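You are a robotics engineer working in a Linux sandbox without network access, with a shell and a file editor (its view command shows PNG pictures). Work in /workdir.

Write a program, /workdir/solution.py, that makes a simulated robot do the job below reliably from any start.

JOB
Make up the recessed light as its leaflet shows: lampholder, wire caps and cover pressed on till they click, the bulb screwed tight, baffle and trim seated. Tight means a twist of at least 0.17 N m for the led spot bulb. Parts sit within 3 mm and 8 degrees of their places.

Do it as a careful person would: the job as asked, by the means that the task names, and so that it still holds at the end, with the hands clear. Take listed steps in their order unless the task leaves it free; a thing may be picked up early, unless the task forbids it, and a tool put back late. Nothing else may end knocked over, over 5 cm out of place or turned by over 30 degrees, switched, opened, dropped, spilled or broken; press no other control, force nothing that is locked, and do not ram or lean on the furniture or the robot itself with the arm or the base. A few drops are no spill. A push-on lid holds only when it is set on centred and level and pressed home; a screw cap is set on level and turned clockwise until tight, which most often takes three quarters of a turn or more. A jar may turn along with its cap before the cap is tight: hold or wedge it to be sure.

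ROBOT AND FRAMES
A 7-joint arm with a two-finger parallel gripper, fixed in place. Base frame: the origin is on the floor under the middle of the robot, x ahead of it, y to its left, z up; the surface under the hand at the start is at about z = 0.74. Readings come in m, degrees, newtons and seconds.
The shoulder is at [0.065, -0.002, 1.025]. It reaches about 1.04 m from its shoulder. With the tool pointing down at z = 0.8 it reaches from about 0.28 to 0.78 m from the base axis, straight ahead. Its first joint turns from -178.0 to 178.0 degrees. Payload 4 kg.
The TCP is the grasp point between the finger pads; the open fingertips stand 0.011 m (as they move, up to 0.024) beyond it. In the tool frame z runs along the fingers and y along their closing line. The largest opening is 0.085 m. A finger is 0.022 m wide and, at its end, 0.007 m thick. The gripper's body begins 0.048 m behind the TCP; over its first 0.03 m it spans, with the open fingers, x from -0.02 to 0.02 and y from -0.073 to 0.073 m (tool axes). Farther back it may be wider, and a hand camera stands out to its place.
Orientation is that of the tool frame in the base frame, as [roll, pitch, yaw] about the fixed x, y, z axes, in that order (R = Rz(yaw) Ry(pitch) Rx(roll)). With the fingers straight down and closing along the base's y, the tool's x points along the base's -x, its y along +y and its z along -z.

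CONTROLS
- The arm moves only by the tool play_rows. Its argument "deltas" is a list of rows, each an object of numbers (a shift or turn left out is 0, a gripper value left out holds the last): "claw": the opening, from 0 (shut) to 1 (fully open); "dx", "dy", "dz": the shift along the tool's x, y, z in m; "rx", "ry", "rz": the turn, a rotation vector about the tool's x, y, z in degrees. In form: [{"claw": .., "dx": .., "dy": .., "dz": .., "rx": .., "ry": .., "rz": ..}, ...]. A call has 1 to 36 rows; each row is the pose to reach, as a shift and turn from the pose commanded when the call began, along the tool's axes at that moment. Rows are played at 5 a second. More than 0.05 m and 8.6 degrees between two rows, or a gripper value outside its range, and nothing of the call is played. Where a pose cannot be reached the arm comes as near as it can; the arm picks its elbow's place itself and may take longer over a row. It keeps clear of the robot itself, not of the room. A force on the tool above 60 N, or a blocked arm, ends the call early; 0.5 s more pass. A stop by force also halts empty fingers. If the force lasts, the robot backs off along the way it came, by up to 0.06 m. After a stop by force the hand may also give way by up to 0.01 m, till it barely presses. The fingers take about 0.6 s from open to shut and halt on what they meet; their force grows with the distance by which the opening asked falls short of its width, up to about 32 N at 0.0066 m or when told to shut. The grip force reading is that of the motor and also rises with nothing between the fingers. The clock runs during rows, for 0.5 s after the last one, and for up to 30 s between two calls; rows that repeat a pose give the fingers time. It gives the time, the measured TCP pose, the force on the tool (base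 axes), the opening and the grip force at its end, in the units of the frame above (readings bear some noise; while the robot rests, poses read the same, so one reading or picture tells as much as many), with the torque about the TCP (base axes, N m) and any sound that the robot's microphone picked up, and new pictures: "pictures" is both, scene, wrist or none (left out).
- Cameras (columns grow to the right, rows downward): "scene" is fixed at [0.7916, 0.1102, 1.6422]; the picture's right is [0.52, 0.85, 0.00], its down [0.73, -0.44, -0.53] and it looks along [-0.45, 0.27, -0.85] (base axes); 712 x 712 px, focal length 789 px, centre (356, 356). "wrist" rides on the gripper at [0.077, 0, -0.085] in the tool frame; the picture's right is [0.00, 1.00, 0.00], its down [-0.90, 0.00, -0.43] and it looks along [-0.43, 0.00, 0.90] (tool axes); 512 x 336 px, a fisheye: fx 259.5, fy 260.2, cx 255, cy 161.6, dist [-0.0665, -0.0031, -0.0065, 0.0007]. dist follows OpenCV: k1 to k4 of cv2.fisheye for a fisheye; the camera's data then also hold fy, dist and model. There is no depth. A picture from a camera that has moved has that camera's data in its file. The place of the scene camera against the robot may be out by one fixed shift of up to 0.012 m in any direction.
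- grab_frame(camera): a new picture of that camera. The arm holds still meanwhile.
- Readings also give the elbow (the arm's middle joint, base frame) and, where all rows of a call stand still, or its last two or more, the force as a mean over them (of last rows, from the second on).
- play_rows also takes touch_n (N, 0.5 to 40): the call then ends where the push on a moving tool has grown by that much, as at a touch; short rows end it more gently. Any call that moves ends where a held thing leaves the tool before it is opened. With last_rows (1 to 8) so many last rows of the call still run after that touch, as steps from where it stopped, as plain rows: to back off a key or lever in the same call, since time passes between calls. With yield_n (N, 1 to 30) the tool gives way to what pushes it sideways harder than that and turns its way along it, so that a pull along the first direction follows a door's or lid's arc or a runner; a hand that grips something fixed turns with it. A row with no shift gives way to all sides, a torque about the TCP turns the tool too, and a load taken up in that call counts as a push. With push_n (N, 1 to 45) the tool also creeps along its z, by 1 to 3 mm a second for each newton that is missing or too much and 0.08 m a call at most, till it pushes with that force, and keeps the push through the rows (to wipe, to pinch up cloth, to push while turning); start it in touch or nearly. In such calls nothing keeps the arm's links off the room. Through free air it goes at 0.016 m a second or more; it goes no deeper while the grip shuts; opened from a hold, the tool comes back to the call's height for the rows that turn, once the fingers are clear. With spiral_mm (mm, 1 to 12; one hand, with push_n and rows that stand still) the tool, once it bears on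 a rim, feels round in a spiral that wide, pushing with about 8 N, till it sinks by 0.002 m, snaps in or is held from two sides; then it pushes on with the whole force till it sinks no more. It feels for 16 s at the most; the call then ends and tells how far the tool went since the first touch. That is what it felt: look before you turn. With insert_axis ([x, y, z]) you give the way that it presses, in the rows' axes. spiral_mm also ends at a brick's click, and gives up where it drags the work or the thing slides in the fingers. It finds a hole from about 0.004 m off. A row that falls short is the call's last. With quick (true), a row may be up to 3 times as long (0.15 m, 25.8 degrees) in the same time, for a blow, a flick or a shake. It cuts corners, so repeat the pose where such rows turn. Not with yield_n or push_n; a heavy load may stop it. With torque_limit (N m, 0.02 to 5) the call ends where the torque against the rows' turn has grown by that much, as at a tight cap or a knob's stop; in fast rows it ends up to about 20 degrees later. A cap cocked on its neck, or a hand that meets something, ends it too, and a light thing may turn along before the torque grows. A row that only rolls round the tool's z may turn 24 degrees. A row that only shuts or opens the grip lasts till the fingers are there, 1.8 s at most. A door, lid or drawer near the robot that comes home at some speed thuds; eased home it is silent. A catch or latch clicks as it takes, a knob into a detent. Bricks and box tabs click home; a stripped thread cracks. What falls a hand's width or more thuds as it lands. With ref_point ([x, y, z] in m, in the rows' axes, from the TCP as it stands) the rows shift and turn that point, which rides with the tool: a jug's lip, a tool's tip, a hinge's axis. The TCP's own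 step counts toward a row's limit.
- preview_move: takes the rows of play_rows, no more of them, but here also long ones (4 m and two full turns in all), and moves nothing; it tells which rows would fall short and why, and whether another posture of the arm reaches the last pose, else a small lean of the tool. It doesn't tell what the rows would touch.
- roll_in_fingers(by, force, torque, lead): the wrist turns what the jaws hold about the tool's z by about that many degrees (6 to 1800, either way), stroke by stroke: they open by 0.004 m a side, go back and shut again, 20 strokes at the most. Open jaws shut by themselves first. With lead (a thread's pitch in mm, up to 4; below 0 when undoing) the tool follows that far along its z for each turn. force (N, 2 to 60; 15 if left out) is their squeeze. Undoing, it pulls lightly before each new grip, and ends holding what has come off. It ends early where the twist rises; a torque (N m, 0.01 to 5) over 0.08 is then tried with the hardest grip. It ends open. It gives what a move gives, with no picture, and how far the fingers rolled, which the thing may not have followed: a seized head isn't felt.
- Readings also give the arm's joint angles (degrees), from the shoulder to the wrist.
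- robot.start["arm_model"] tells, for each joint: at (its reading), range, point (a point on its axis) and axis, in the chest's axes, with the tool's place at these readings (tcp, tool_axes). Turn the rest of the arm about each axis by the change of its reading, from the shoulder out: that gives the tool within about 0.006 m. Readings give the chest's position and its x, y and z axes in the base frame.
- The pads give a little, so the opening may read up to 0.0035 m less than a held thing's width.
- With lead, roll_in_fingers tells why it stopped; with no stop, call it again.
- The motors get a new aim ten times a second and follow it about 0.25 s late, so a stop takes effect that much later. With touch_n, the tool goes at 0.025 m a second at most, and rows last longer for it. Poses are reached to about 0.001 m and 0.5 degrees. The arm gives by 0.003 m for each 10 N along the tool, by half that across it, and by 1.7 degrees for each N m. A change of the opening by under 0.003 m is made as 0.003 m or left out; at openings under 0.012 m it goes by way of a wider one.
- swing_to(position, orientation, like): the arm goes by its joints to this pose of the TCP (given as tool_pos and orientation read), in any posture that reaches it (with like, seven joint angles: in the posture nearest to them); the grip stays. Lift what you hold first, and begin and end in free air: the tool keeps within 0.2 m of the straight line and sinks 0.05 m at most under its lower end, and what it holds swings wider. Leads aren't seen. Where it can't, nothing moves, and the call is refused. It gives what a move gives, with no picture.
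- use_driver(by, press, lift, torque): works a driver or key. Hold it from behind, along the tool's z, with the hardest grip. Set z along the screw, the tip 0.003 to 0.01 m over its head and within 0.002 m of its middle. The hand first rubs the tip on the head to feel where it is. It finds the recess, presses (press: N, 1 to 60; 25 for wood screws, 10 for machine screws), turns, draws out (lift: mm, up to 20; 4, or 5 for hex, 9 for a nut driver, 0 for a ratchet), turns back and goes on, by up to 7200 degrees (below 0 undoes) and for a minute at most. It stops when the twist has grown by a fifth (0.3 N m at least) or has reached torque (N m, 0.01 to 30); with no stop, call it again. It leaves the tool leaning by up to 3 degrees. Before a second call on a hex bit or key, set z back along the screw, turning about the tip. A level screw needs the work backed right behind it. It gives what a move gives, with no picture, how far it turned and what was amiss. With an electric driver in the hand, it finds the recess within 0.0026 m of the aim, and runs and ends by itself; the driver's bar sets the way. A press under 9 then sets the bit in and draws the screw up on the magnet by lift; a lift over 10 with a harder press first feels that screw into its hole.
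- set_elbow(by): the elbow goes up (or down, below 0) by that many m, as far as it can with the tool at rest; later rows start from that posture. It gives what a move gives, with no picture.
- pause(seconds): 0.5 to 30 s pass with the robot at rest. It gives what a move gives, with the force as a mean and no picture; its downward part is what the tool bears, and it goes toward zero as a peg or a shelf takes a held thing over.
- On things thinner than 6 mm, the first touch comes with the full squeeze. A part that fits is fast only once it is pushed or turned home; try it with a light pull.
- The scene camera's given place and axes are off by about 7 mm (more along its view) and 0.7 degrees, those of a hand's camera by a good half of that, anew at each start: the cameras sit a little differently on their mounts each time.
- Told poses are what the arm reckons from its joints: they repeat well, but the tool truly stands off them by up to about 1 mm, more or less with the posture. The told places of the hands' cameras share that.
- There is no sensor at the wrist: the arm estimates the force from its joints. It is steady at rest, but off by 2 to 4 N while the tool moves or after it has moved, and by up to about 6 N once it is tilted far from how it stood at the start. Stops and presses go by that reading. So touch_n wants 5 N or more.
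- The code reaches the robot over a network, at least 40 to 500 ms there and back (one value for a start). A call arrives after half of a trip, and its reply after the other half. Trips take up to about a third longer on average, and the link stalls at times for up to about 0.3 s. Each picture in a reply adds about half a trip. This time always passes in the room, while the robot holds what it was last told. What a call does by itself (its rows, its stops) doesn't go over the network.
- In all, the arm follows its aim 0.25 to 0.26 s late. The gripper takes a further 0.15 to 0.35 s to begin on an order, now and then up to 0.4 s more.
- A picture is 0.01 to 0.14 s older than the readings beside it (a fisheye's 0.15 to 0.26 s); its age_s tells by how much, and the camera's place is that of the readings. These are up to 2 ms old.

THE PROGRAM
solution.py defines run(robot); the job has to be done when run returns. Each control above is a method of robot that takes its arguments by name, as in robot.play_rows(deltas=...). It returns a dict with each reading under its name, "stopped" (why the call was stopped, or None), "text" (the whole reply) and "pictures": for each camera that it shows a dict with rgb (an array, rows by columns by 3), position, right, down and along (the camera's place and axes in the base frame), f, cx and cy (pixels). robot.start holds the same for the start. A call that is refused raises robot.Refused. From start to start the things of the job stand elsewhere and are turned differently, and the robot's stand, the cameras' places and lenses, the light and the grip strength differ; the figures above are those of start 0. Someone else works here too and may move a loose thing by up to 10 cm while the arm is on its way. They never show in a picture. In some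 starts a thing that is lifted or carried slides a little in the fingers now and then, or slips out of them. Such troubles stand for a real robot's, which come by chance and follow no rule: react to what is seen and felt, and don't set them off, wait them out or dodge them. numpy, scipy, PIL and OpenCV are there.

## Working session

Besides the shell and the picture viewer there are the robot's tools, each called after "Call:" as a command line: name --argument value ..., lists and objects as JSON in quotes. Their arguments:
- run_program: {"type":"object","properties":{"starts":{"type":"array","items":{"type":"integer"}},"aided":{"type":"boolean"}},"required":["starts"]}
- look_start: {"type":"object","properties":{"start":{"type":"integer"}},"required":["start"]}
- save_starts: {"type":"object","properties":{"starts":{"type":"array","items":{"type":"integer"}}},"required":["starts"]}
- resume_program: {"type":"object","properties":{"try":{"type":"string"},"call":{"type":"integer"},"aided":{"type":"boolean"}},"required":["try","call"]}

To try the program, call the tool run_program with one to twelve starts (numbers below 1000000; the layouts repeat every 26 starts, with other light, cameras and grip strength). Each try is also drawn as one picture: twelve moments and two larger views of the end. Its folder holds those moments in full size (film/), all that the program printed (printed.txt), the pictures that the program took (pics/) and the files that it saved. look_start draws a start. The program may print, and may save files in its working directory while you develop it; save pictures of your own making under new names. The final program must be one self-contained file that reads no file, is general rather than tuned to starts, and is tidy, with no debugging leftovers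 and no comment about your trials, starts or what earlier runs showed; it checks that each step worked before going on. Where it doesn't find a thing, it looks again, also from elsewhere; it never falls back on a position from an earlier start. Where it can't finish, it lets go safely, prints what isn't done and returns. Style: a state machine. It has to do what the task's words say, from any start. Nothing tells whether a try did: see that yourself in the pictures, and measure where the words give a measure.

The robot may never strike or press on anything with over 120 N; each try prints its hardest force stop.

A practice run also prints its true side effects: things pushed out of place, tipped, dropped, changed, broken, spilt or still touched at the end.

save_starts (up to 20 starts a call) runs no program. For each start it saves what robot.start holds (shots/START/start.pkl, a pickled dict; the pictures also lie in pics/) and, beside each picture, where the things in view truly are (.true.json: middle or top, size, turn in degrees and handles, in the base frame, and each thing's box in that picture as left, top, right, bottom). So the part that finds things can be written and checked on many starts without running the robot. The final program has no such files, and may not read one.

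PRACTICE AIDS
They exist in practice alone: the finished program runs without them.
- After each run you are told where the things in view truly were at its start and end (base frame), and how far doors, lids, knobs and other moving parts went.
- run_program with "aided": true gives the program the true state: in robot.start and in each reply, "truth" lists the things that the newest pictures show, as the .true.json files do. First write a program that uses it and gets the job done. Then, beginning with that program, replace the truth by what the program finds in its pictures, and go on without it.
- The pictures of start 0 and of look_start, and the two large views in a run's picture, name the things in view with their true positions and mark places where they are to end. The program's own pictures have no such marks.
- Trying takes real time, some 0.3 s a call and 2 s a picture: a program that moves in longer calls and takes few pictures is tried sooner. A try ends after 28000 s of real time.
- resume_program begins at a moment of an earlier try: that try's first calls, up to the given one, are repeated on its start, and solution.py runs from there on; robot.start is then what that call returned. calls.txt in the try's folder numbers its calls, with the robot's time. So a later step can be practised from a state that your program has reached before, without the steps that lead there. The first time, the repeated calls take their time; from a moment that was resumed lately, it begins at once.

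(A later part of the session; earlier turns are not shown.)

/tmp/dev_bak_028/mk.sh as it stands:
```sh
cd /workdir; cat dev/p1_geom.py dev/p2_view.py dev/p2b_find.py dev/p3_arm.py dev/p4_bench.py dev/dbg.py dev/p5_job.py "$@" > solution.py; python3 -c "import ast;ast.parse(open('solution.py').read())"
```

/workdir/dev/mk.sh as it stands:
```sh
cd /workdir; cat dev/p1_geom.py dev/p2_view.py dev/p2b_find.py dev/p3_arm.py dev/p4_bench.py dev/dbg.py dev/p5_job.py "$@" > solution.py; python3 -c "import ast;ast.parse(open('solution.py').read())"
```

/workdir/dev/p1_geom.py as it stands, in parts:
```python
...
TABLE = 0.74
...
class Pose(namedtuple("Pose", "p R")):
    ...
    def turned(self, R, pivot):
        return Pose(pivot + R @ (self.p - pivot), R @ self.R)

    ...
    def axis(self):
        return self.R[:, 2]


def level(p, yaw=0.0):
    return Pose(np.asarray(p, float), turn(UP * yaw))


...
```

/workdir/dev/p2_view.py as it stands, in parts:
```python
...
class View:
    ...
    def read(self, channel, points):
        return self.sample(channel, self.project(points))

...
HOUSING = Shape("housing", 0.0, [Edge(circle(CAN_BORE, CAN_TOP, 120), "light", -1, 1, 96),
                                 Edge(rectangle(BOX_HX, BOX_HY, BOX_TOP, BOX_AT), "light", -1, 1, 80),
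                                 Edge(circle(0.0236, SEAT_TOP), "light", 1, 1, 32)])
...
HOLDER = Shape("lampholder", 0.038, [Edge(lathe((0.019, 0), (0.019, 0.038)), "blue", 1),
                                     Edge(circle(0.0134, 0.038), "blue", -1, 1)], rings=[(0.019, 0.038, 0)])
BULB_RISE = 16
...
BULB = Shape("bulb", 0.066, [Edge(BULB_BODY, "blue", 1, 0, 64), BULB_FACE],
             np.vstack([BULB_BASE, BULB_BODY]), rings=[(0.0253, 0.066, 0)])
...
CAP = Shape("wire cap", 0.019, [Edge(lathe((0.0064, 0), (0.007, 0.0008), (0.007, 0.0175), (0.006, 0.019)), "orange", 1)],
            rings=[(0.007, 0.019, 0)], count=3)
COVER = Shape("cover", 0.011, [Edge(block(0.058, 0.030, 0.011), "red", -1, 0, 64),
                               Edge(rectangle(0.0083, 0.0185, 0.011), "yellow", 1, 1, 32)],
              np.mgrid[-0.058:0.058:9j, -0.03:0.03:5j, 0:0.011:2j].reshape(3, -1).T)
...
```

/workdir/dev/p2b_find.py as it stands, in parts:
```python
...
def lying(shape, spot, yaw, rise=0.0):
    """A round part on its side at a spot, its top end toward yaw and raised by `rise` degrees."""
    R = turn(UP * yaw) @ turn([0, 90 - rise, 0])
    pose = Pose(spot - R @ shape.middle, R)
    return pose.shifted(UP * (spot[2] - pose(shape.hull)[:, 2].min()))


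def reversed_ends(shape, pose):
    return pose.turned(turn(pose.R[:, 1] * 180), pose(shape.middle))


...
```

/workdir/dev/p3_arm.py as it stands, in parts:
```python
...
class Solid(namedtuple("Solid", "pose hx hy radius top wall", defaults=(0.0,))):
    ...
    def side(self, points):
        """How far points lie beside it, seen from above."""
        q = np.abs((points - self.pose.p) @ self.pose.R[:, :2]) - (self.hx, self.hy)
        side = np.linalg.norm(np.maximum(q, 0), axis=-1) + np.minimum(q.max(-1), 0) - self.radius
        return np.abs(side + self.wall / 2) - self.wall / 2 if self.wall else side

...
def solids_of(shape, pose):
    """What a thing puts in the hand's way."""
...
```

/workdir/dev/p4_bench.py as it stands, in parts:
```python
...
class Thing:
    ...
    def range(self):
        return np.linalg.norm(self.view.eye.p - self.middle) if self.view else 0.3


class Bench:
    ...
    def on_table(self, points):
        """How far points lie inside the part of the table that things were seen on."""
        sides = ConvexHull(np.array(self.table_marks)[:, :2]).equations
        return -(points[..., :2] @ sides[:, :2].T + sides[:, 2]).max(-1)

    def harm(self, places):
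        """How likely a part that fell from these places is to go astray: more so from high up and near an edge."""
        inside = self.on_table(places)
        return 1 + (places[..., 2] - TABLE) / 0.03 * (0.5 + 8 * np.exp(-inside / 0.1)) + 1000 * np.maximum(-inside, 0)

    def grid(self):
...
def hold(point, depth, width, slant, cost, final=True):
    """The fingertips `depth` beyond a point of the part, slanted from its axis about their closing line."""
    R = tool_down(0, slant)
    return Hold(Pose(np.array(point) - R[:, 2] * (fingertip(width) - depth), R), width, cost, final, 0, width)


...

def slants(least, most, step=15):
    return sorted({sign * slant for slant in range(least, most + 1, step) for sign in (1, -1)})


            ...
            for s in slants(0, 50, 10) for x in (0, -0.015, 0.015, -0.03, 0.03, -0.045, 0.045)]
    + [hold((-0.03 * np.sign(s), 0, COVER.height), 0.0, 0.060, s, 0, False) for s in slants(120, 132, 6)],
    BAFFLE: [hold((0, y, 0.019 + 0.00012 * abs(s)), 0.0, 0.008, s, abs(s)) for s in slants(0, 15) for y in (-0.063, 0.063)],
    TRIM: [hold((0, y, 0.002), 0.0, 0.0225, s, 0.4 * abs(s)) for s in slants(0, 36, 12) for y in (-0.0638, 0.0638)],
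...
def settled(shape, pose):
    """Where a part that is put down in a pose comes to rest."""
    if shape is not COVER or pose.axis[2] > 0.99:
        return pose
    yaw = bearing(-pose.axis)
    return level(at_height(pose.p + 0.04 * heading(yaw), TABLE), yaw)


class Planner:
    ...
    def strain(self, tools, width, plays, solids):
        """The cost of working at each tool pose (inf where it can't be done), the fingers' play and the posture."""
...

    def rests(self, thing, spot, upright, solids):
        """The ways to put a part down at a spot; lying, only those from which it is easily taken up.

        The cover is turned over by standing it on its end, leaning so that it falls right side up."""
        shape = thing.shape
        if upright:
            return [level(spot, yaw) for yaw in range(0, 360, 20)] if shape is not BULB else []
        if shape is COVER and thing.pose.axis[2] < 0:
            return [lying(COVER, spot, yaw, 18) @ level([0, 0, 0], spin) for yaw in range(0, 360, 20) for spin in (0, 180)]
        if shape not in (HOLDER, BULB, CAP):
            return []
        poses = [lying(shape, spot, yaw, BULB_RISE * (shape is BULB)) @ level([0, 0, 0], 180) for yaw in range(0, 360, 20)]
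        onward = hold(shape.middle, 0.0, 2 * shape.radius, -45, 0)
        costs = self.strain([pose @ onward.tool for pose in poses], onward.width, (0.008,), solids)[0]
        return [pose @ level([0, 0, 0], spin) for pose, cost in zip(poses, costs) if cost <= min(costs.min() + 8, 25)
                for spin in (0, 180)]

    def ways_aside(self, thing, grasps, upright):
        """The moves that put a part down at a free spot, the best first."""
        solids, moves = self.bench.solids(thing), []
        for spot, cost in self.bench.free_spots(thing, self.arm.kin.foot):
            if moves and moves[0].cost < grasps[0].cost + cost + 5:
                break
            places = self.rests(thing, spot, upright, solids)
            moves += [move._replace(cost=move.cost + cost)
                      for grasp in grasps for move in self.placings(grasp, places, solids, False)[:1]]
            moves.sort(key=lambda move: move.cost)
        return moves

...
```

View /tmp/m.png

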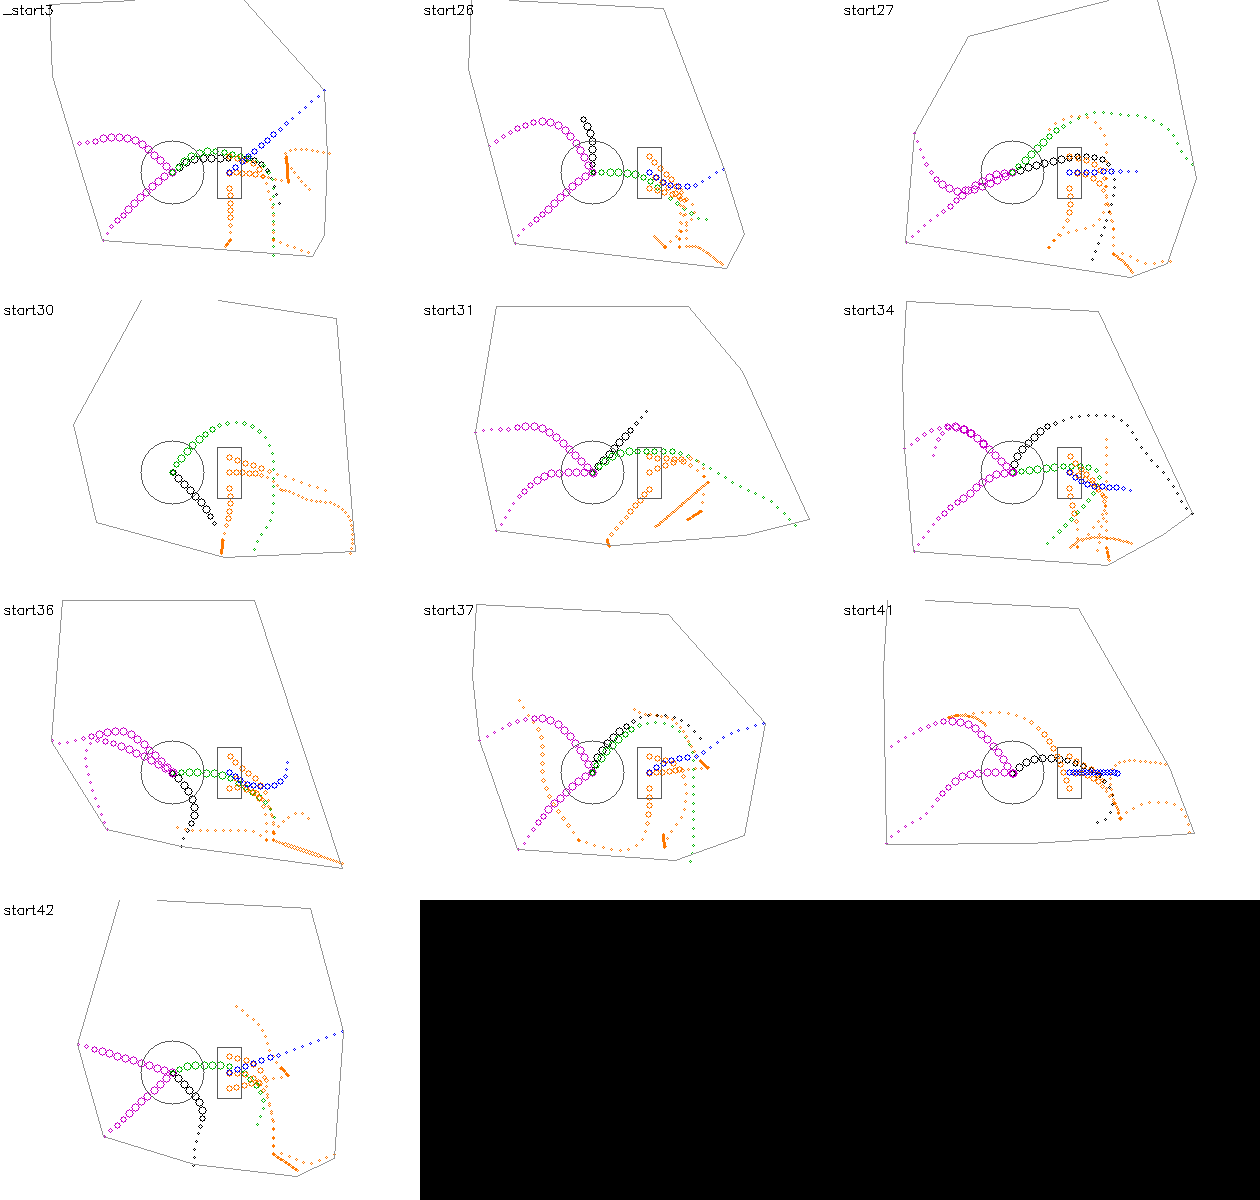

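```bash
cd /workdir; python3 - <<'E'
def rep(a,b,cnt=1):
    global s
    assert s.count(a)>=1,a
    s=s.replace(a,b)
s=open('dev/p4_bench.py').read()
a=s.index('    def rests('); b=s.index('    def ways_aside')
s=s[:a]+'''    def rests(self, thing, spot, upright, solids):
        """The ways to put a part down at a spot: upright, or else such that it is easily taken up and turned.

        A cover is turned upright by standing it on its end, leaning so that it falls the right way."""
        shape, yaws = thing.shape, range(0, 360, 20)
        overturned = shape is COVER and thing.pose.axis[2] < 0
        if upright and overturned:
            poses = [lying(COVER, spot, yaw, 18) for yaw in yaws]
        elif upright:
            return [level(spot, yaw) for yaw in yaws] if shape is not BULB else []
        elif overturned or shape in (HOLDER, BULB, CAP):
            poses = [reversed_ends(COVER, level(spot, yaw)) if overturned else
                     lying(shape, spot, yaw, BULB_RISE * (shape is BULB)) @ level([0, 0, 0], 180) for yaw in yaws]
            onward = turning_hold(-126) if overturned else hold(shape.middle, 0.0, 2 * shape.radius, -45, 0)
            costs = self.strain([pose @ onward.tool for pose in poses], onward.width, (0.008,), solids)[0]
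            poses = [pose for pose, cost in zip(poses, costs) if cost <= min(costs.min() + 8, 25)]
        else:
            return []
        return [pose @ level([0, 0, 0], spin) for pose in poses for spin in (0, 180)]

'''+s[b:]
rep('''def slants(''','''def turning_hold(slant):
    """A hold near one end of an overturned cover."""
    return hold((-0.03 * np.sign(slant), 0, COVER.height), 0.0, 0.060, slant, 0, False)


def slants(''')
rep('''    + [hold((-0.03 * np.sign(s), 0, COVER.height), 0.0, 0.060, s, 0, False) for s in slants(120, 132, 6)],
''','''    + [turning_hold(s) for s in slants(120, 132, 6)]
    + [hold((0, 0, COVER.height), 0.0, 0.060, s, 5, False) for s in slants(150, 180)],
''')
rep('''    if shape is not COVER or pose.axis[2] > 0.99:''','''    if shape is not COVER or not 0.1 < pose.axis[2] < 0.5:''')
rep('''        inside = self.on_table(places)
        return 1 + (places[..., 2] - TABLE) / 0.03 * (0.5 + 8 * np.exp(-inside / 0.1)) + 1000 * np.maximum(-inside, 0)
''','''        inside, height = self.on_table(places), places[..., 2] - TABLE
        over_hollow = np.min([solid._replace(wall=0).side(places)
                              for solid in solids_of(HOUSING, self.housing) if solid.wall], axis=0) < 0.015
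        return 1 + height / 0.03 * (0.5 + 8 * np.exp(-inside / 0.1)) + 12 * over_hollow + 1000 * np.maximum(-inside, 0)
''')
rep('''"""How likely a part that fell from these places is to go astray: more so from high up and near an edge."""''','''"""How likely a part that fell from these places is to be lost: from high up, near an edge or over a hollow."""''')
open('dev/p4_bench.py','w').write(s)
E
INV=1 python3 dev/ev3.py 0 1 2 3 4 5 7 12 14 20 24 25; python3 dev/ev3.py 1 7 13 14 20 24; sh dev/mk.sh
```

```text
 0 | over 237 113 20 t2
 1 | over 182 92 22 t2
 2 | over NONE(r0.58) [-0.0122 -0.0381 -0.    ] t0
 3 | over 116 25 t2
 4 | over 100 22 t2
 5 | over 162 84 22 t2
 7 | over 113 21 t1
12 | over 96 17 t1
14 | over 89 23 t2
24 | over NONE(r0.65) [ 0.0065 -0.0395 -0.    ] t0
25 | over 123 23 t2
 1 | lder 11 | bulb 23 |  cap 150 69 15 |  cap 204 103 49 |  cap 254 102 49 | over 17 | ffle 13 | trim 3 t28
 7 | lder 10 | bulb 10 |  cap 96 15 |  cap 200 113 51 |  cap 261 108 50 | over 26 | ffle 13 | trim 5 t25
13 | lder 10 | bulb 20 |  cap 143 16 |  cap 212 105 50 |  cap 222 108 49 | over 23 | ffle 22 | trim 14 t21
14 | lder 10 | bulb 35 |  cap 114 15 |  cap 203 116 52 |  cap 239 113 52 | over 24 | ffle 20 | trim 3 t28
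24 | lder 10 | bulb 109 9 |  cap 103p5 14 |  cap 176 101 44 |  cap 236 108 48 | over NONE(r0.77) [-0.0528 -0.0459 -0.    ] | ffle 14 | trim 3 t27
```

```bash
cd /workdir && ls && wc -l dev/*.py solution.py && cat dev/mk.sh && cat dev/dbg.py
```

```text
dev
pics
runs
shots
solution.py
start0
    37 dev/base.py
    48 dev/dbg.py
    27 dev/ev1.py
    39 dev/ev2.py
    33 dev/ev3.py
    20 dev/ev4.py
     7 dev/ev4b.py
    26 dev/ev5.py
    18 dev/ev6.py
    30 dev/lib.py
    21 dev/loss.py
    15 dev/loss2.py
    57 dev/meas.py
    29 dev/meas3.py
    17 dev/mont.py
   155 dev/p1_geom.py
   307 dev/p2_view.py
   245 dev/p2b_find.py
   314 dev/p3_arm.py
   374 dev/p4_bench.py
   506 dev/p5_job.py
    14 dev/show.py
    24 dev/slides.py
    34 dev/way.py
    28 dev/x1.py
    19 dev/x2.py
    37 dev/x3.py
     8 dev/x4.py
    48 dev/x5.py
    37 dev/x6.py
    14 dev/x7.py
    26 dev/x8.py
    14 dev/x9.py
    17 dev/xlib.py
    12 dev/y1.py
  1949 solution.py
  4606 total
cd /workdir; cat dev/p1_geom.py dev/p2_view.py dev/p2b_find.py dev/p3_arm.py dev/p4_bench.py dev/dbg.py dev/p5_job.py "$@" > solution.py; python3 -c "import ast;ast.parse(open('solution.py').read())"


import pickle as _pk
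_n = [0]; _state = ["", ""]
def LOG(reply, tag=""):
    keep = [l for l in reply["text"].split("\n") if not l.startswith(("chest", "elbow", "joints allow", "mean force", "grip_force"))]
    open("log.txt", "a").write(tag + " | ".join(keep).replace("joint angles","q").replace("orientation","o").replace("tool_pos","p").replace("grip_","").replace("the force on the tool changed by as much as was asked","TOUCH").split("; the commanded")[0].replace(", "," ") + "\n")
def _fmt(a):
    with np.printoptions(precision=4, suppress=True, linewidth=200):
        return " ".join(("%.4f" % x if isinstance(x, float) else str(x)) for x in a)
def NOTE(*a):
    open("log.txt", "a").write("## " + _fmt(a) + "\n")
def TELL(*a):
    NOTE("!!", *a); print("%s/%s t%.0f:" % (_state[1], _state[0], _job[0].arm.reply["t"]), _fmt(a)[:150])
_job = [None]; _truth = [None]
def TRACE(state, job):
    _job[0] = job
    _state[:] = state, job.steps[0].shape.name.split()[-1] if job.steps else "end"
    open("log.txt", "a").write("==== %s %s\n" % (_state[1], state))
def SAVE(reply, arm):
    _n[0] += 1
    pic = list(reply["pictures"].values())[0]
    f = f"v{_n[0]:03d}_{_state[1]}_{_state[0]}.pkl"
    NOTE("pic", f); job = _job[0]; _truth[0] = reply.get("truth")
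    tup = lambda P: None if P is None else (P.p, P.R)
    _pk.dump(dict(pic=pic, p=arm.pose.p, R=arm.pose.R, mount=arm.mount.copy(), width=arm.width, truth=reply.get("truth"), t=arm.reply["t"],
                  H=tup(job.bench.housing) if job.bench else None, grip=tup(job.grip), thing=tup(job.thing.pose) if job.thing else None,
                  things=[(x.shape.name, x.pose.p, x.pose.R, x.fixed) for x in job.bench.things] if job.bench else []), open(f, "wb"))
_KEY = {'lampholder': 'lampholder', 'bulb': 'bulb', 'wire cap': 'cap', 'cover': 'cover', 'baffle': 'baffle', 'trim': 'ring'}
def TRUE(shape, pose):
    T = [t for t in _truth[0] or [] if _KEY[shape.name] in t["name"]]
    if not T: return "no truth"
    t = min(T, key=lambda t: np.linalg.norm(pose(shape.middle) - t["centre"]))
    return "true-est %s tilt %s/%.1f dyaw %.0f" % (((t["centre"] - pose(shape.middle)) * 1000).round(1), t["tilt"], angle_between(pose.axis, UP),
        wrap(t["yaw"] - bearing(pose.axis if abs(pose.axis[2]) < 0.9 else pose.R[:, 0])))

DROPS = ""
_rng = [None]; _dropped = set()
def DROP(job, way):
    key = (len(job.steps),)
    if not way or not job.move.final or key in _dropped or job.shape.name.split()[-1] not in DROPS: return
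    _rng[0] = _rng[0] or np.random.default_rng(int(abs(job.robot.start["pictures"]["scene"]["position"][0]) * 1e6) + len(DROPS))
    _dropped.add(key)
    if job.shape is CAP and _rng[0].random() < 0.5: return
    k = max(1, int(len(way) * _rng[0].uniform(0.45, 1.05)))
    job.arm.follow(way[:k])
    job.arm.set_opening(job.arm.width + 0.012); job.arm.set_opening(job.shut_to() if job.shape.radius < 0.05 else 0.085); job.arm.width = 0.0
    raise Fault("test drop at %s" % job.bench.housing.inverse()((job.arm.pose @ job.grip)(job.shape.middle)).round(3))
```

```bash
cd /workdir && cat dev/p5_job.py | sed -n 1,420p
```

```text
# ---------------------------------------------------------------- the job

# A step of the leaflet: the part's place in the housing's frame, how far over it the part is lined up,
# and the state that makes it fast there.
Step = namedtuple("Step", "shape home hover finish")
STEPS = [Step(HOLDER, level([0, 0, CAN_FLOOR]), 0.030, "press"),
         Step(BULB, level([0, 0, 0.049]), 0.045, "screw"),
         Step(CAP, level([BOX_AT, -WIRE_PITCH, 0.0405]), 0.022, "press"),
         Step(CAP, level([BOX_AT, WIRE_PITCH, 0.0405]), 0.022, "press"),
         Step(CAP, level([BOX_AT, 0, 0.0405]), 0.022, "press"),
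         Step(COVER, level([BOX_AT, 0, 0.0535], 90), 0.022, "press"),
         Step(BAFFLE, level([0, 0, 0.0675]), 0.045, "seat"),
         Step(TRIM, level([0, 0, 0.097]), 0.022, "seat")]
BULB_TIGHT_AT, BULB_PITCH_MM, BULB_TWIST = 0.039, 3.6, 0.25
MOST_FAULTS, MOST_PICKS, MOST_MISSES = 8, 16, 8


class Job:
    """The state machine. Each state is a method that gives the name of the next one."""

    def __init__(self, robot):
        self.robot, self.arm = robot, Arm(robot)
        self.steps = list(STEPS)
        self.bench = self.planner = self.views = None
        self.thing = self.move = self.grip = self.seen = None
        self.faults = self.picks = self.misses = self.refusals = self.clicks = 0
        self.trouble, self.spots = "", []

    def run(self):
        state = "survey"
        while state:
            TRACE(state, self)  # DBG
            try:
                state = getattr(self, state)()
            except (Fault, self.robot.Refused) as fault:
                TELL("FAULT", fault)  # DBG
                self.trouble = str(fault)
                self.faults += 1
                if self.faults > MOST_FAULTS + 3:
                    return self.report()
                state = "recover" if self.faults <= MOST_FAULTS else "give_up"

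    # ---- helpers

    @property
    def shape(self):
        return self.steps[0].shape

    @property
    def home(self):
        return self.bench.housing @ self.steps[0].home

    def update_solids(self):
        self.arm.solids = self.bench.solids(self.thing if self.grip else None)
        self.arm.load = self.grip(self.shape.hull) if self.grip else NOTHING

    def observe(self):
        view = self.arm.look()
        self.bench.observe(view)
        self.update_solids()
        return view

    def go_to_view(self, target, distance, **options):
        """Takes the camera to a view of the target, from farther off where it can't come so near."""
        for more in (0.0, 0.03, 0.07, 0.13):
            pose = self.arm.pick_viewpoint(target, distance + more, **options)
            if pose:
                self.arm.travel(pose)
                return True
        return False

    def view_thing(self, along=-UP):
        past = self.bench.solids(self.thing) if self.shape.radius < 0.05 else ()
        return self.go_to_view(self.thing.middle, 0.15 if self.shape is CAP else 0.2, along=along, past=past)

    def miss(self, count=1):
        self.misses += count
        if self.misses > MOST_MISSES:
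            self.faults = max(self.faults, MOST_FAULTS)
            raise Fault("the " + self.shape.name + " was not found")

    def forget_thing(self):
        self.bench.forget(self.thing)
        self.update_solids()

    def lose_thing(self):
        """Forgets a part that isn't where it seemed to be."""
        TELL("not where it was", self.thing.quality, self.thing.middle, TRUE(self.shape, self.thing.pose))  # DBG
        self.bench.mirages.append((self.shape, self.thing.middle))
        self.forget_thing()
        self.miss()
        return "locate"

    def is_home(self, pose):
        """Whether a part sits at its place, though it may not be fast yet."""
        x, y, z = self.home.inverse()(pose.p)
        lowest = -0.013 if self.shape is BULB else -0.004
        return np.hypot(x, y) < 0.003 and lowest < z < 0.003 and angle_between(pose.axis, UP) < (2 if self.shape.radius > 0.05 else 8)

    def shut_to(self):
        """The opening asked for a grip. It is not quite shut, so that a part that slips isn't flicked away."""
        return self.move.grasp.hold.width - (0.003 if self.shape is CAP else 0.007)

    def holding(self):
        return self.grip is not None and self.arm.width > self.shut_to() + 0.0012

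    def see_grip(self, anyhow=False):
        """The part's pose in the tool frame as the picture shows it: slid down, or, with `anyhow`, swung round."""
        arm, shape = self.arm, HELD_BULB if self.shape is BULB else self.shape
        across = arm.pose.R[:, 1]
        down = unit(across[2] * across - UP)
        pads = Pose(arm.pose([0, 0, fingertip(arm.width) - 0.006]), np.column_stack([np.cross(across, down), across, down]))
        options = dict(views=[arm.look()], frame=pads, reaches=(10, 6, 3, 2), slack=0.001)
        last = arm.pose @ self.seen
        found = fit(shape, last, spread=(0, 0.0004, 0.006, 0, 6 * (self.shape in (HOLDER, BULB)), 0), **options)
        NOTE("grip q", found.quality, "moved", (found.pose.p - last.p) @ pads.R * 1000, float(found.pose.apart(last)[1]), TRUE(self.shape, arm.pose @ self.grip))  # DBG
        if anyhow and found.quality < 0.7:
            guesses = [last.turned(turn(across * angle), pads.p).shifted(pads.R @ (x, 0, z))
                       for angle in range(-84, 85, 14) for x in (-0.008, 0, 0.008) for z in (-0.004, 0.004, 0.012)]
            swung = best_fit(shape, guesses, spread=(0.004, 0.0007, 0.004, 2, 6, 2), **options)
            NOTE("swung q", swung.quality, angle_between(swung.pose.axis, last.axis))  # DBG
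            if swung.quality > found.quality + 0.3 and angle_between(swung.pose.axis, last.axis) > 12:
                found = swung
        return arm.pose.inverse() @ (found.pose if found.quality > 0.45 else last)

    def check_grip(self, anyhow=False):
        """Whether the part has moved in the fingers since it was last seen there; if so, the grip is corrected."""
        if not self.holding():
            raise Fault("the " + self.shape.name + " slipped out of the fingers")
        seen = self.see_grip(anyhow)
        distance, angle = seen.apart(self.seen)
        if distance < 0.0015 and angle < 2.5:
            return False
        self.grip, self.seen = seen @ self.seen.inverse() @ self.grip, seen
        self.update_solids()
        NOTE("slid %.1f mm %.1f deg" % (distance * 1000, angle), TRUE(self.shape, self.arm.pose @ self.grip))  # DBG
        return True

    def tool_for(self, place):
        return place @ self.grip.inverse()

    def land(self, place):
        """Lowers the held part until it touches down at the place or on something over it."""
        if self.arm.lower(self.tool_for(place).shifted(UP * 0.012), 0.005, 8) < 0.003:
            self.arm.lower(self.tool_for(place).shifted(-UP * 0.004), 0.0015)
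        NOTE("landed", self.height_over(place) * 1000)  # DBG

    def height_over(self, place):
        return (self.arm.pose @ self.grip).p[2] - place.p[2]

    def let_go(self, place, play):
        """Opens the fingers off the part, which stays at the place, and lifts the hand clear of it."""
        self.arm.set_opening(self.arm.width + 2 * play)
        self.thing.pose, self.thing.view, self.grip = place, None, None
        self.update_solids()
        self.lift_hand()

    def fingers_on(self, point, width=0.0, slants=(0,)):
        """Sets the fingertips on the part at a point; gives how much higher they met it."""
        arm = self.arm
        tool = self.planner.pressing(point, width, self.bench.solids(self.thing), slants)
        if tool is None:
            raise Fault("the fingers can't get at the " + self.shape.name)
        arm.travel(tool.shifted(UP * HOVER))
        arm.set_opening(width)
        if arm.lower(tool.shifted(UP * 0.008), 0.005, 8) < 0.003:
            arm.line(tool.shifted(-UP * 0.004), 0.002, touch_n=6)
            arm.push(8, 4)
        NOTE("proud", (arm.pose.p[2] - tool.p[2]) * 1000, arm.clicks - self.clicks)  # DBG
        return arm.pose.p[2] - tool.p[2]

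    def lift_hand(self):
        self.arm.go(self.arm.pose.shifted(UP * HOVER), 0.01)

    # ---- finding the way about

    def survey(self):
        """Sweeps the hand's camera over the bench, which the scene camera points at, until the housing shows."""
        arm, scene = self.arm, self.robot.start["pictures"]["scene"]
        eye, along = np.array(scene["position"]), np.array(scene["along"])
        middle = bearing(eye + along * (TABLE - eye[2]) / along[2] - arm.kin.foot)
        self.views, housing = [], Fit(None, 0.0)
        for offs, radius in (((-39, -13, 13), 0.5), ((-52, -26, 0, 26), 0.58), ((-78, -65, 39), 0.5)):
            sides = [middle + off for off in offs]
            for side in sides if bearing(arm.pose.p - arm.kin.foot) < np.mean(sides) else sides[::-1]:
                poses = [viewpoint(arm.kin.foot + (radius + more) * heading(side) + TABLE * UP, 0.46, side, CAMERA_LEAN, 0)
                         for more in (0, 0.06, 0.12, 0.18)]
                for pose in [pose for pose, margin in zip(poses, arm.ease(poses)[0]) if margin > 8][:1]:
                    arm.swing(pose)
                    self.views.append(arm.look())
                    housing = max([housing] + find_housing(self.views[-1]), key=lambda found: found.quality)
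            if housing.quality > 0.5:
                self.bench = Bench(housing.pose, find_leaflet(self.views, housing.pose))
                return "calibrate"
        raise Fault("the housing was not found")

    def calibrate(self):
        """Views the housing from four sides, to fix its place and the camera's place on the hand."""
        arm, housing = self.arm, self.bench.housing
        arm.solids = self.bench.solids()
        side = bearing(housing.p - arm.kin.foot)
        for off, target, distance in ((-135, (0.05, 0, 0.07), 0.23), (-45, (0.1, 0, 0.06), 0.19),
                                      (45, (0.02, 0, 0.08), 0.2), (135, (0.06, 0, 0.06), 0.23)):
            if self.go_to_view(housing(target), distance, yaws=[side + off + k for k in (-20, 0, 20)]):
                self.views.append(arm.look())
        found, mount = fit_with_mount(HOUSING, housing, self.views)
        NOTE("housing", found.pose.p, bearing(found.pose.R[:, 0]), found.quality, mount)  # DBG
        if found.quality < 0.55:
            raise Fault("the housing could not be measured")
        arm.mount = mount
        self.bench = Bench(found.pose, find_leaflet(self.views[:-4], found.pose))
        self.planner = Planner(arm, self.bench)
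        for view in self.views:
            self.bench.observe(view)
        self.bench.mark_table()
        self.update_solids()
        self.faults = 0
        return "locate"

    def search(self):
        """Looks for the step's part all over the table; failing that, on and in the larger things."""
        self.miss(2)
        self.arm.set_opening(FULL_OPEN)
        grid = [self.bench.housing([x, y, 0.02]) for y, order in ((-0.14, 1), (0.1, -1))
                for x in (-0.25, -0.08, 0.09, 0.26, 0.4)[::order]]
        last = [at_height(self.thing.middle, TABLE + 0.02)] if self.thing else []
        for target in last + grid:
            if self.go_to_view(target, 0.28):
                self.observe()
            if self.bench.loose(self.shape):
                return "locate"
        self.spots = [self.bench.housing([x, 0, 0.04]) for x in (0.0, BOX_AT)] + [
            thing.middle for shape in (BAFFLE, TRIM, COVER, STAND) for thing in self.bench.loose(shape)]
        return "examine"

    def examine(self):
        """Looks from three sides for a part that has fallen or sits amiss, however and on whatever it rests."""
        if not self.spots:
            return "locate"
        spot, arm = self.spots.pop(0), self.arm
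        arm.set_opening(FULL_OPEN)
        side = bearing(spot - arm.kin.foot)
        views = [arm.look() for slant in (0 * UP, 0.4 * heading(side + 60), 0.4 * heading(side - 60))
                 if self.go_to_view(spot, 0.2, along=slant - UP)]
        taken = [thing.middle for thing in self.bench.things if thing.shape is self.shape]
        found = find_anywhere(self.shape, views, self.home, taken) if len(views) > 1 else Fit(self.home, 0.0)
        (TELL if found.quality >= 0.5 else NOTE)("examined", found.quality, self.bench.housing.inverse()(found.pose(self.shape.middle)), TRUE(self.shape, found.pose))  # DBG
        if found.quality < 0.5:
            return "examine"
        self.thing, self.spots = Thing(self.shape, found.pose, found.quality, views[0]), []
        self.bench.things.append(self.thing)
        self.update_solids()
        return "measure"

    def locate(self):
        """Takes a close look at the part that is to go in next."""
        parts = self.bench.loose(self.shape)
        if not parts:
            return "search"
        if self.thing not in parts:
            self.thing = min(parts, key=lambda part: self.planner.snags(part) + np.linalg.norm(part.middle - self.arm.pose.p))
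        self.arm.set_opening(FULL_OPEN)
        self.thing.view = None
        if self.view_thing():
            self.observe()
        return "measure" if self.thing.view and self.thing in self.bench.things else self.lose_thing()

    def measure(self):
        """Adds slanted views, to see whether the part lies flat and which way round it is."""
        thing, shape = self.thing, self.shape
        views, pose, sense = [thing.view], thing.pose, 0.0
        NOTE("located", thing.pose.p, thing.quality, TRUE(shape, thing.pose))  # DBG
        for end in (1, -1):
            on_its_side = abs(pose.axis[2]) < 0.7
            aside = pose.axis if on_its_side else heading(bearing(self.arm.kin.foot - pose.p) + 45)
            if self.view_thing(-UP - end * unit(at_height(aside, 0)) * (1.0 if on_its_side else 0.6)):
                views.append(self.arm.look())
            guesses = [pose.turned(turn(UP * yaw), thing.middle) for yaw in ((0, 90) if shape is HOLDER else (0,))]
            flat = best_fit(shape, guesses, views)
            leaning = fit(shape, flat.pose, views, LEANING, reaches=(12, 8, 5, 3, 2))
            pose, thing.quality = leaning if leaning.quality > flat.quality + 0.12 else flat
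            sense = sum(SENSES[shape](view, pose) for view in views) if shape in SENSES else 1.0
            NOTE("measured", flat.quality, leaning.quality, "sense", [round(float(SENSES[shape](view, pose)), 3) for view in views] if shape in SENSES else "", TRUE(shape, pose))  # DBG
            if thing.quality > 0.75 and abs(sense) > 0.1 and (shape is not CAP or not on_its_side):
                break
        thing.pose = pose if sense >= 0 else reversed_ends(shape, pose)
        self.update_solids()
        if thing.quality < 0.5:
            return self.lose_thing()
        return self.steps[0].finish if self.is_home(thing.pose) else "plan"

    # ---- moving a part

    def plan(self):
        self.move = self.planner.plan(self.thing, self.thing.pose, self.home)
        if self.move:
            NOTE("move", self.move.final, float(self.move.cost), float(self.move.grasp.cost), "tool", self.move.grasp.tool.p, self.move.grasp.tool.axis, "w", self.move.grasp.hold.width, float(self.move.grasp.play), float(self.move.play), "to", self.move.place.p, self.move.place.axis)  # DBG
            return "pick"
        if self.shape is COVER:
            return "drag"
        raise Fault("there is no way to take the " + self.shape.name)

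    def drag(self):
        """Slides a part that can't be gripped to where it can, with the fingertips on its top."""
        shift = self.planner.slide(self.thing)
        self.picks += 1
        if shift is None or self.picks > MOST_PICKS:
            raise Fault("there is no way to take the " + self.shape.name)
        self.fingers_on(self.thing.pose(UP * self.shape.height), 0.0, range(0, 46, 15))
        self.arm.line(self.arm.pose.shifted(shift), 0.005, push_n=8, insert_axis=(-UP @ self.arm.pose.R).tolist())
        self.thing.pose = self.thing.pose.shifted(shift)
        self.update_solids()
        self.lift_hand()
        return "locate"

    def pick(self):
        arm, thing, grasp = self.arm, self.thing, self.move.grasp
        self.picks += 1
        if self.picks > MOST_PICKS:
            raise Fault("the " + self.shape.name + " was taken up too often")
        arm.travel(grasp.tool.shifted(UP * HOVER))
        view = arm.look()
        found = fit(self.shape, thing.pose, [view], (0.002, 0.002, 0, 0, 0, 3))
        NOTE("pre q", found.quality, (found.pose.p - thing.pose.p) * 1000, TRUE(self.shape, found.pose))  # DBG
        if found.quality < 0.4 or found.pose.apart(thing.pose)[0] > 0.004:
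            self.arm.failed.append(grasp.tool)
            TELL("moved?", found.quality)  # DBG
            return "locate"
        arm.set_opening(grasp.hold.span + 2 * grasp.play)
        if arm.lower(grasp.tool, 0.005, 8) > 0.003:
            self.arm.failed.append(grasp.tool)
            raise Fault("the fingers met something beside the " + self.shape.name)
        arm.set_opening(self.shut_to())
        self.grip = self.seen = grasp.grip.shifted((arm.pose.inverse() @ grasp.tool).p * (1, 0, 1))
        self.clicks = arm.clicks
        self.update_solids()
        if not self.holding() or arm.width > grasp.hold.width + 0.004:
            self.arm.failed.append(grasp.tool)
            self.let_go(thing.pose, grasp.play)
            raise Fault("the fingers did not take the " + self.shape.name)
        self.seen = self.see_grip()
        return "carry"

    def carry(self):
        """Takes the part over its place, keeping it low, and makes up for any slide in the fingers."""
        arm, planner, solids = self.arm, self.planner, self.bench.solids(self.thing)
        margin = 0.011
        for _ in range(6):
            move = self.move
            grasp = move.grasp._replace(grip=self.grip, posture=arm.joints)
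            moves = (planner.placings(grasp, [move.place], solids, move.final)
                     or planner.placings(grasp, planner.homes(self.shape, self.home) if move.final else [], solids, True))
            if not moves:
                raise Fault("the " + self.shape.name + " has turned too far in the fingers")
            self.move = moves[0]
            goal = self.tool_for(self.move.place).shifted(UP * (self.steps[0].hover if move.final else 0.012))
            way = planner.carry_way(goal, margin)
            NOTE("way", len(way) if way else None, max(w(arm.load)[:, 2].min() for w in way) - TABLE if way else 0)  # DBG
            DROP(self, way)  # DBG
            stopped = arm.follow(way + [goal], 0.035) if way else arm.travel(goal)
            slid = self.check_grip(anyhow=self.shape is not CAP)
            if stopped: TELL("carry stopped", stopped[:50], slid)  # DBG
            if not stopped and not slid:
                return "insert" if self.move.final else "set_down"
            margin += 0.015 * (not slid)
        raise Fault("the " + self.shape.name + " could not be brought to its place")

    def set_down(self):
        place = self.move.place
        self.land(place)
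        if self.height_over(place) > 0.002:
            self.arm.push(6, 4)
        self.let_go(settled(self.shape, place), self.move.play)
        return "locate"

    def insert(self):
        """Lowers the part into its place, feeling round for the opening where it lands too high."""
        arm, place, step = self.arm, self.move.place, self.steps[0]
        self.land(place)
        arm.push(14 if step.finish == "press" else 6)
        NOTE("pushed", self.height_over(place) * 1000)  # DBG
        if self.height_over(place) > 0.003:
            self.check_grip()
        if self.height_over(place) > 0.003:
            TELL("spiral", self.height_over(place) * 1000)  # DBG
            arm.push(12, spiral_mm=4)
            NOTE("spiralled", self.height_over(place) * 1000)  # DBG
        if self.holding() and -0.007 < self.height_over(place) <= 0.003:
            self.let_go(place, self.move.play)
            return step.finish
        arm.go(arm.pose.shifted(UP * (step.hover - self.height_over(place))), 0.005)
        self.refusals += 1
        if self.refusals % 2 == 0:
            raise Fault("the " + self.shape.name + " would not go in")
        return "carry"

    # ---- making a part fast

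    def press(self):
        """Presses on the part's top, harder and harder, until it clicks."""
        arm = self.arm
        proud = self.fingers_on(self.home(UP * self.shape.height), 0.026 if self.shape is HOLDER else 0.0)
        in_place = -0.004 < proud < 0.004
        for force in (20, 32, 45):
            if in_place and arm.clicks == self.clicks:
                arm.push(force, 10)
                NOTE("pressed", force, arm.clicks - self.clicks)  # DBG
        self.lift_hand()
        if not in_place or arm.clicks == self.clicks:
            raise Fault("the " + self.shape.name + " did not click home")
        return "advance"

    def screw(self):
        """Takes the bulb from above and turns it in until the twist rises at once on a new try."""
        arm = self.arm
        tool = self.planner.pressing(self.home(UP * (BULB.height - 0.017)), 0.05, self.bench.solids(self.thing))
        if tool is None:
            raise Fault("the fingers can't get at the bulb")
```

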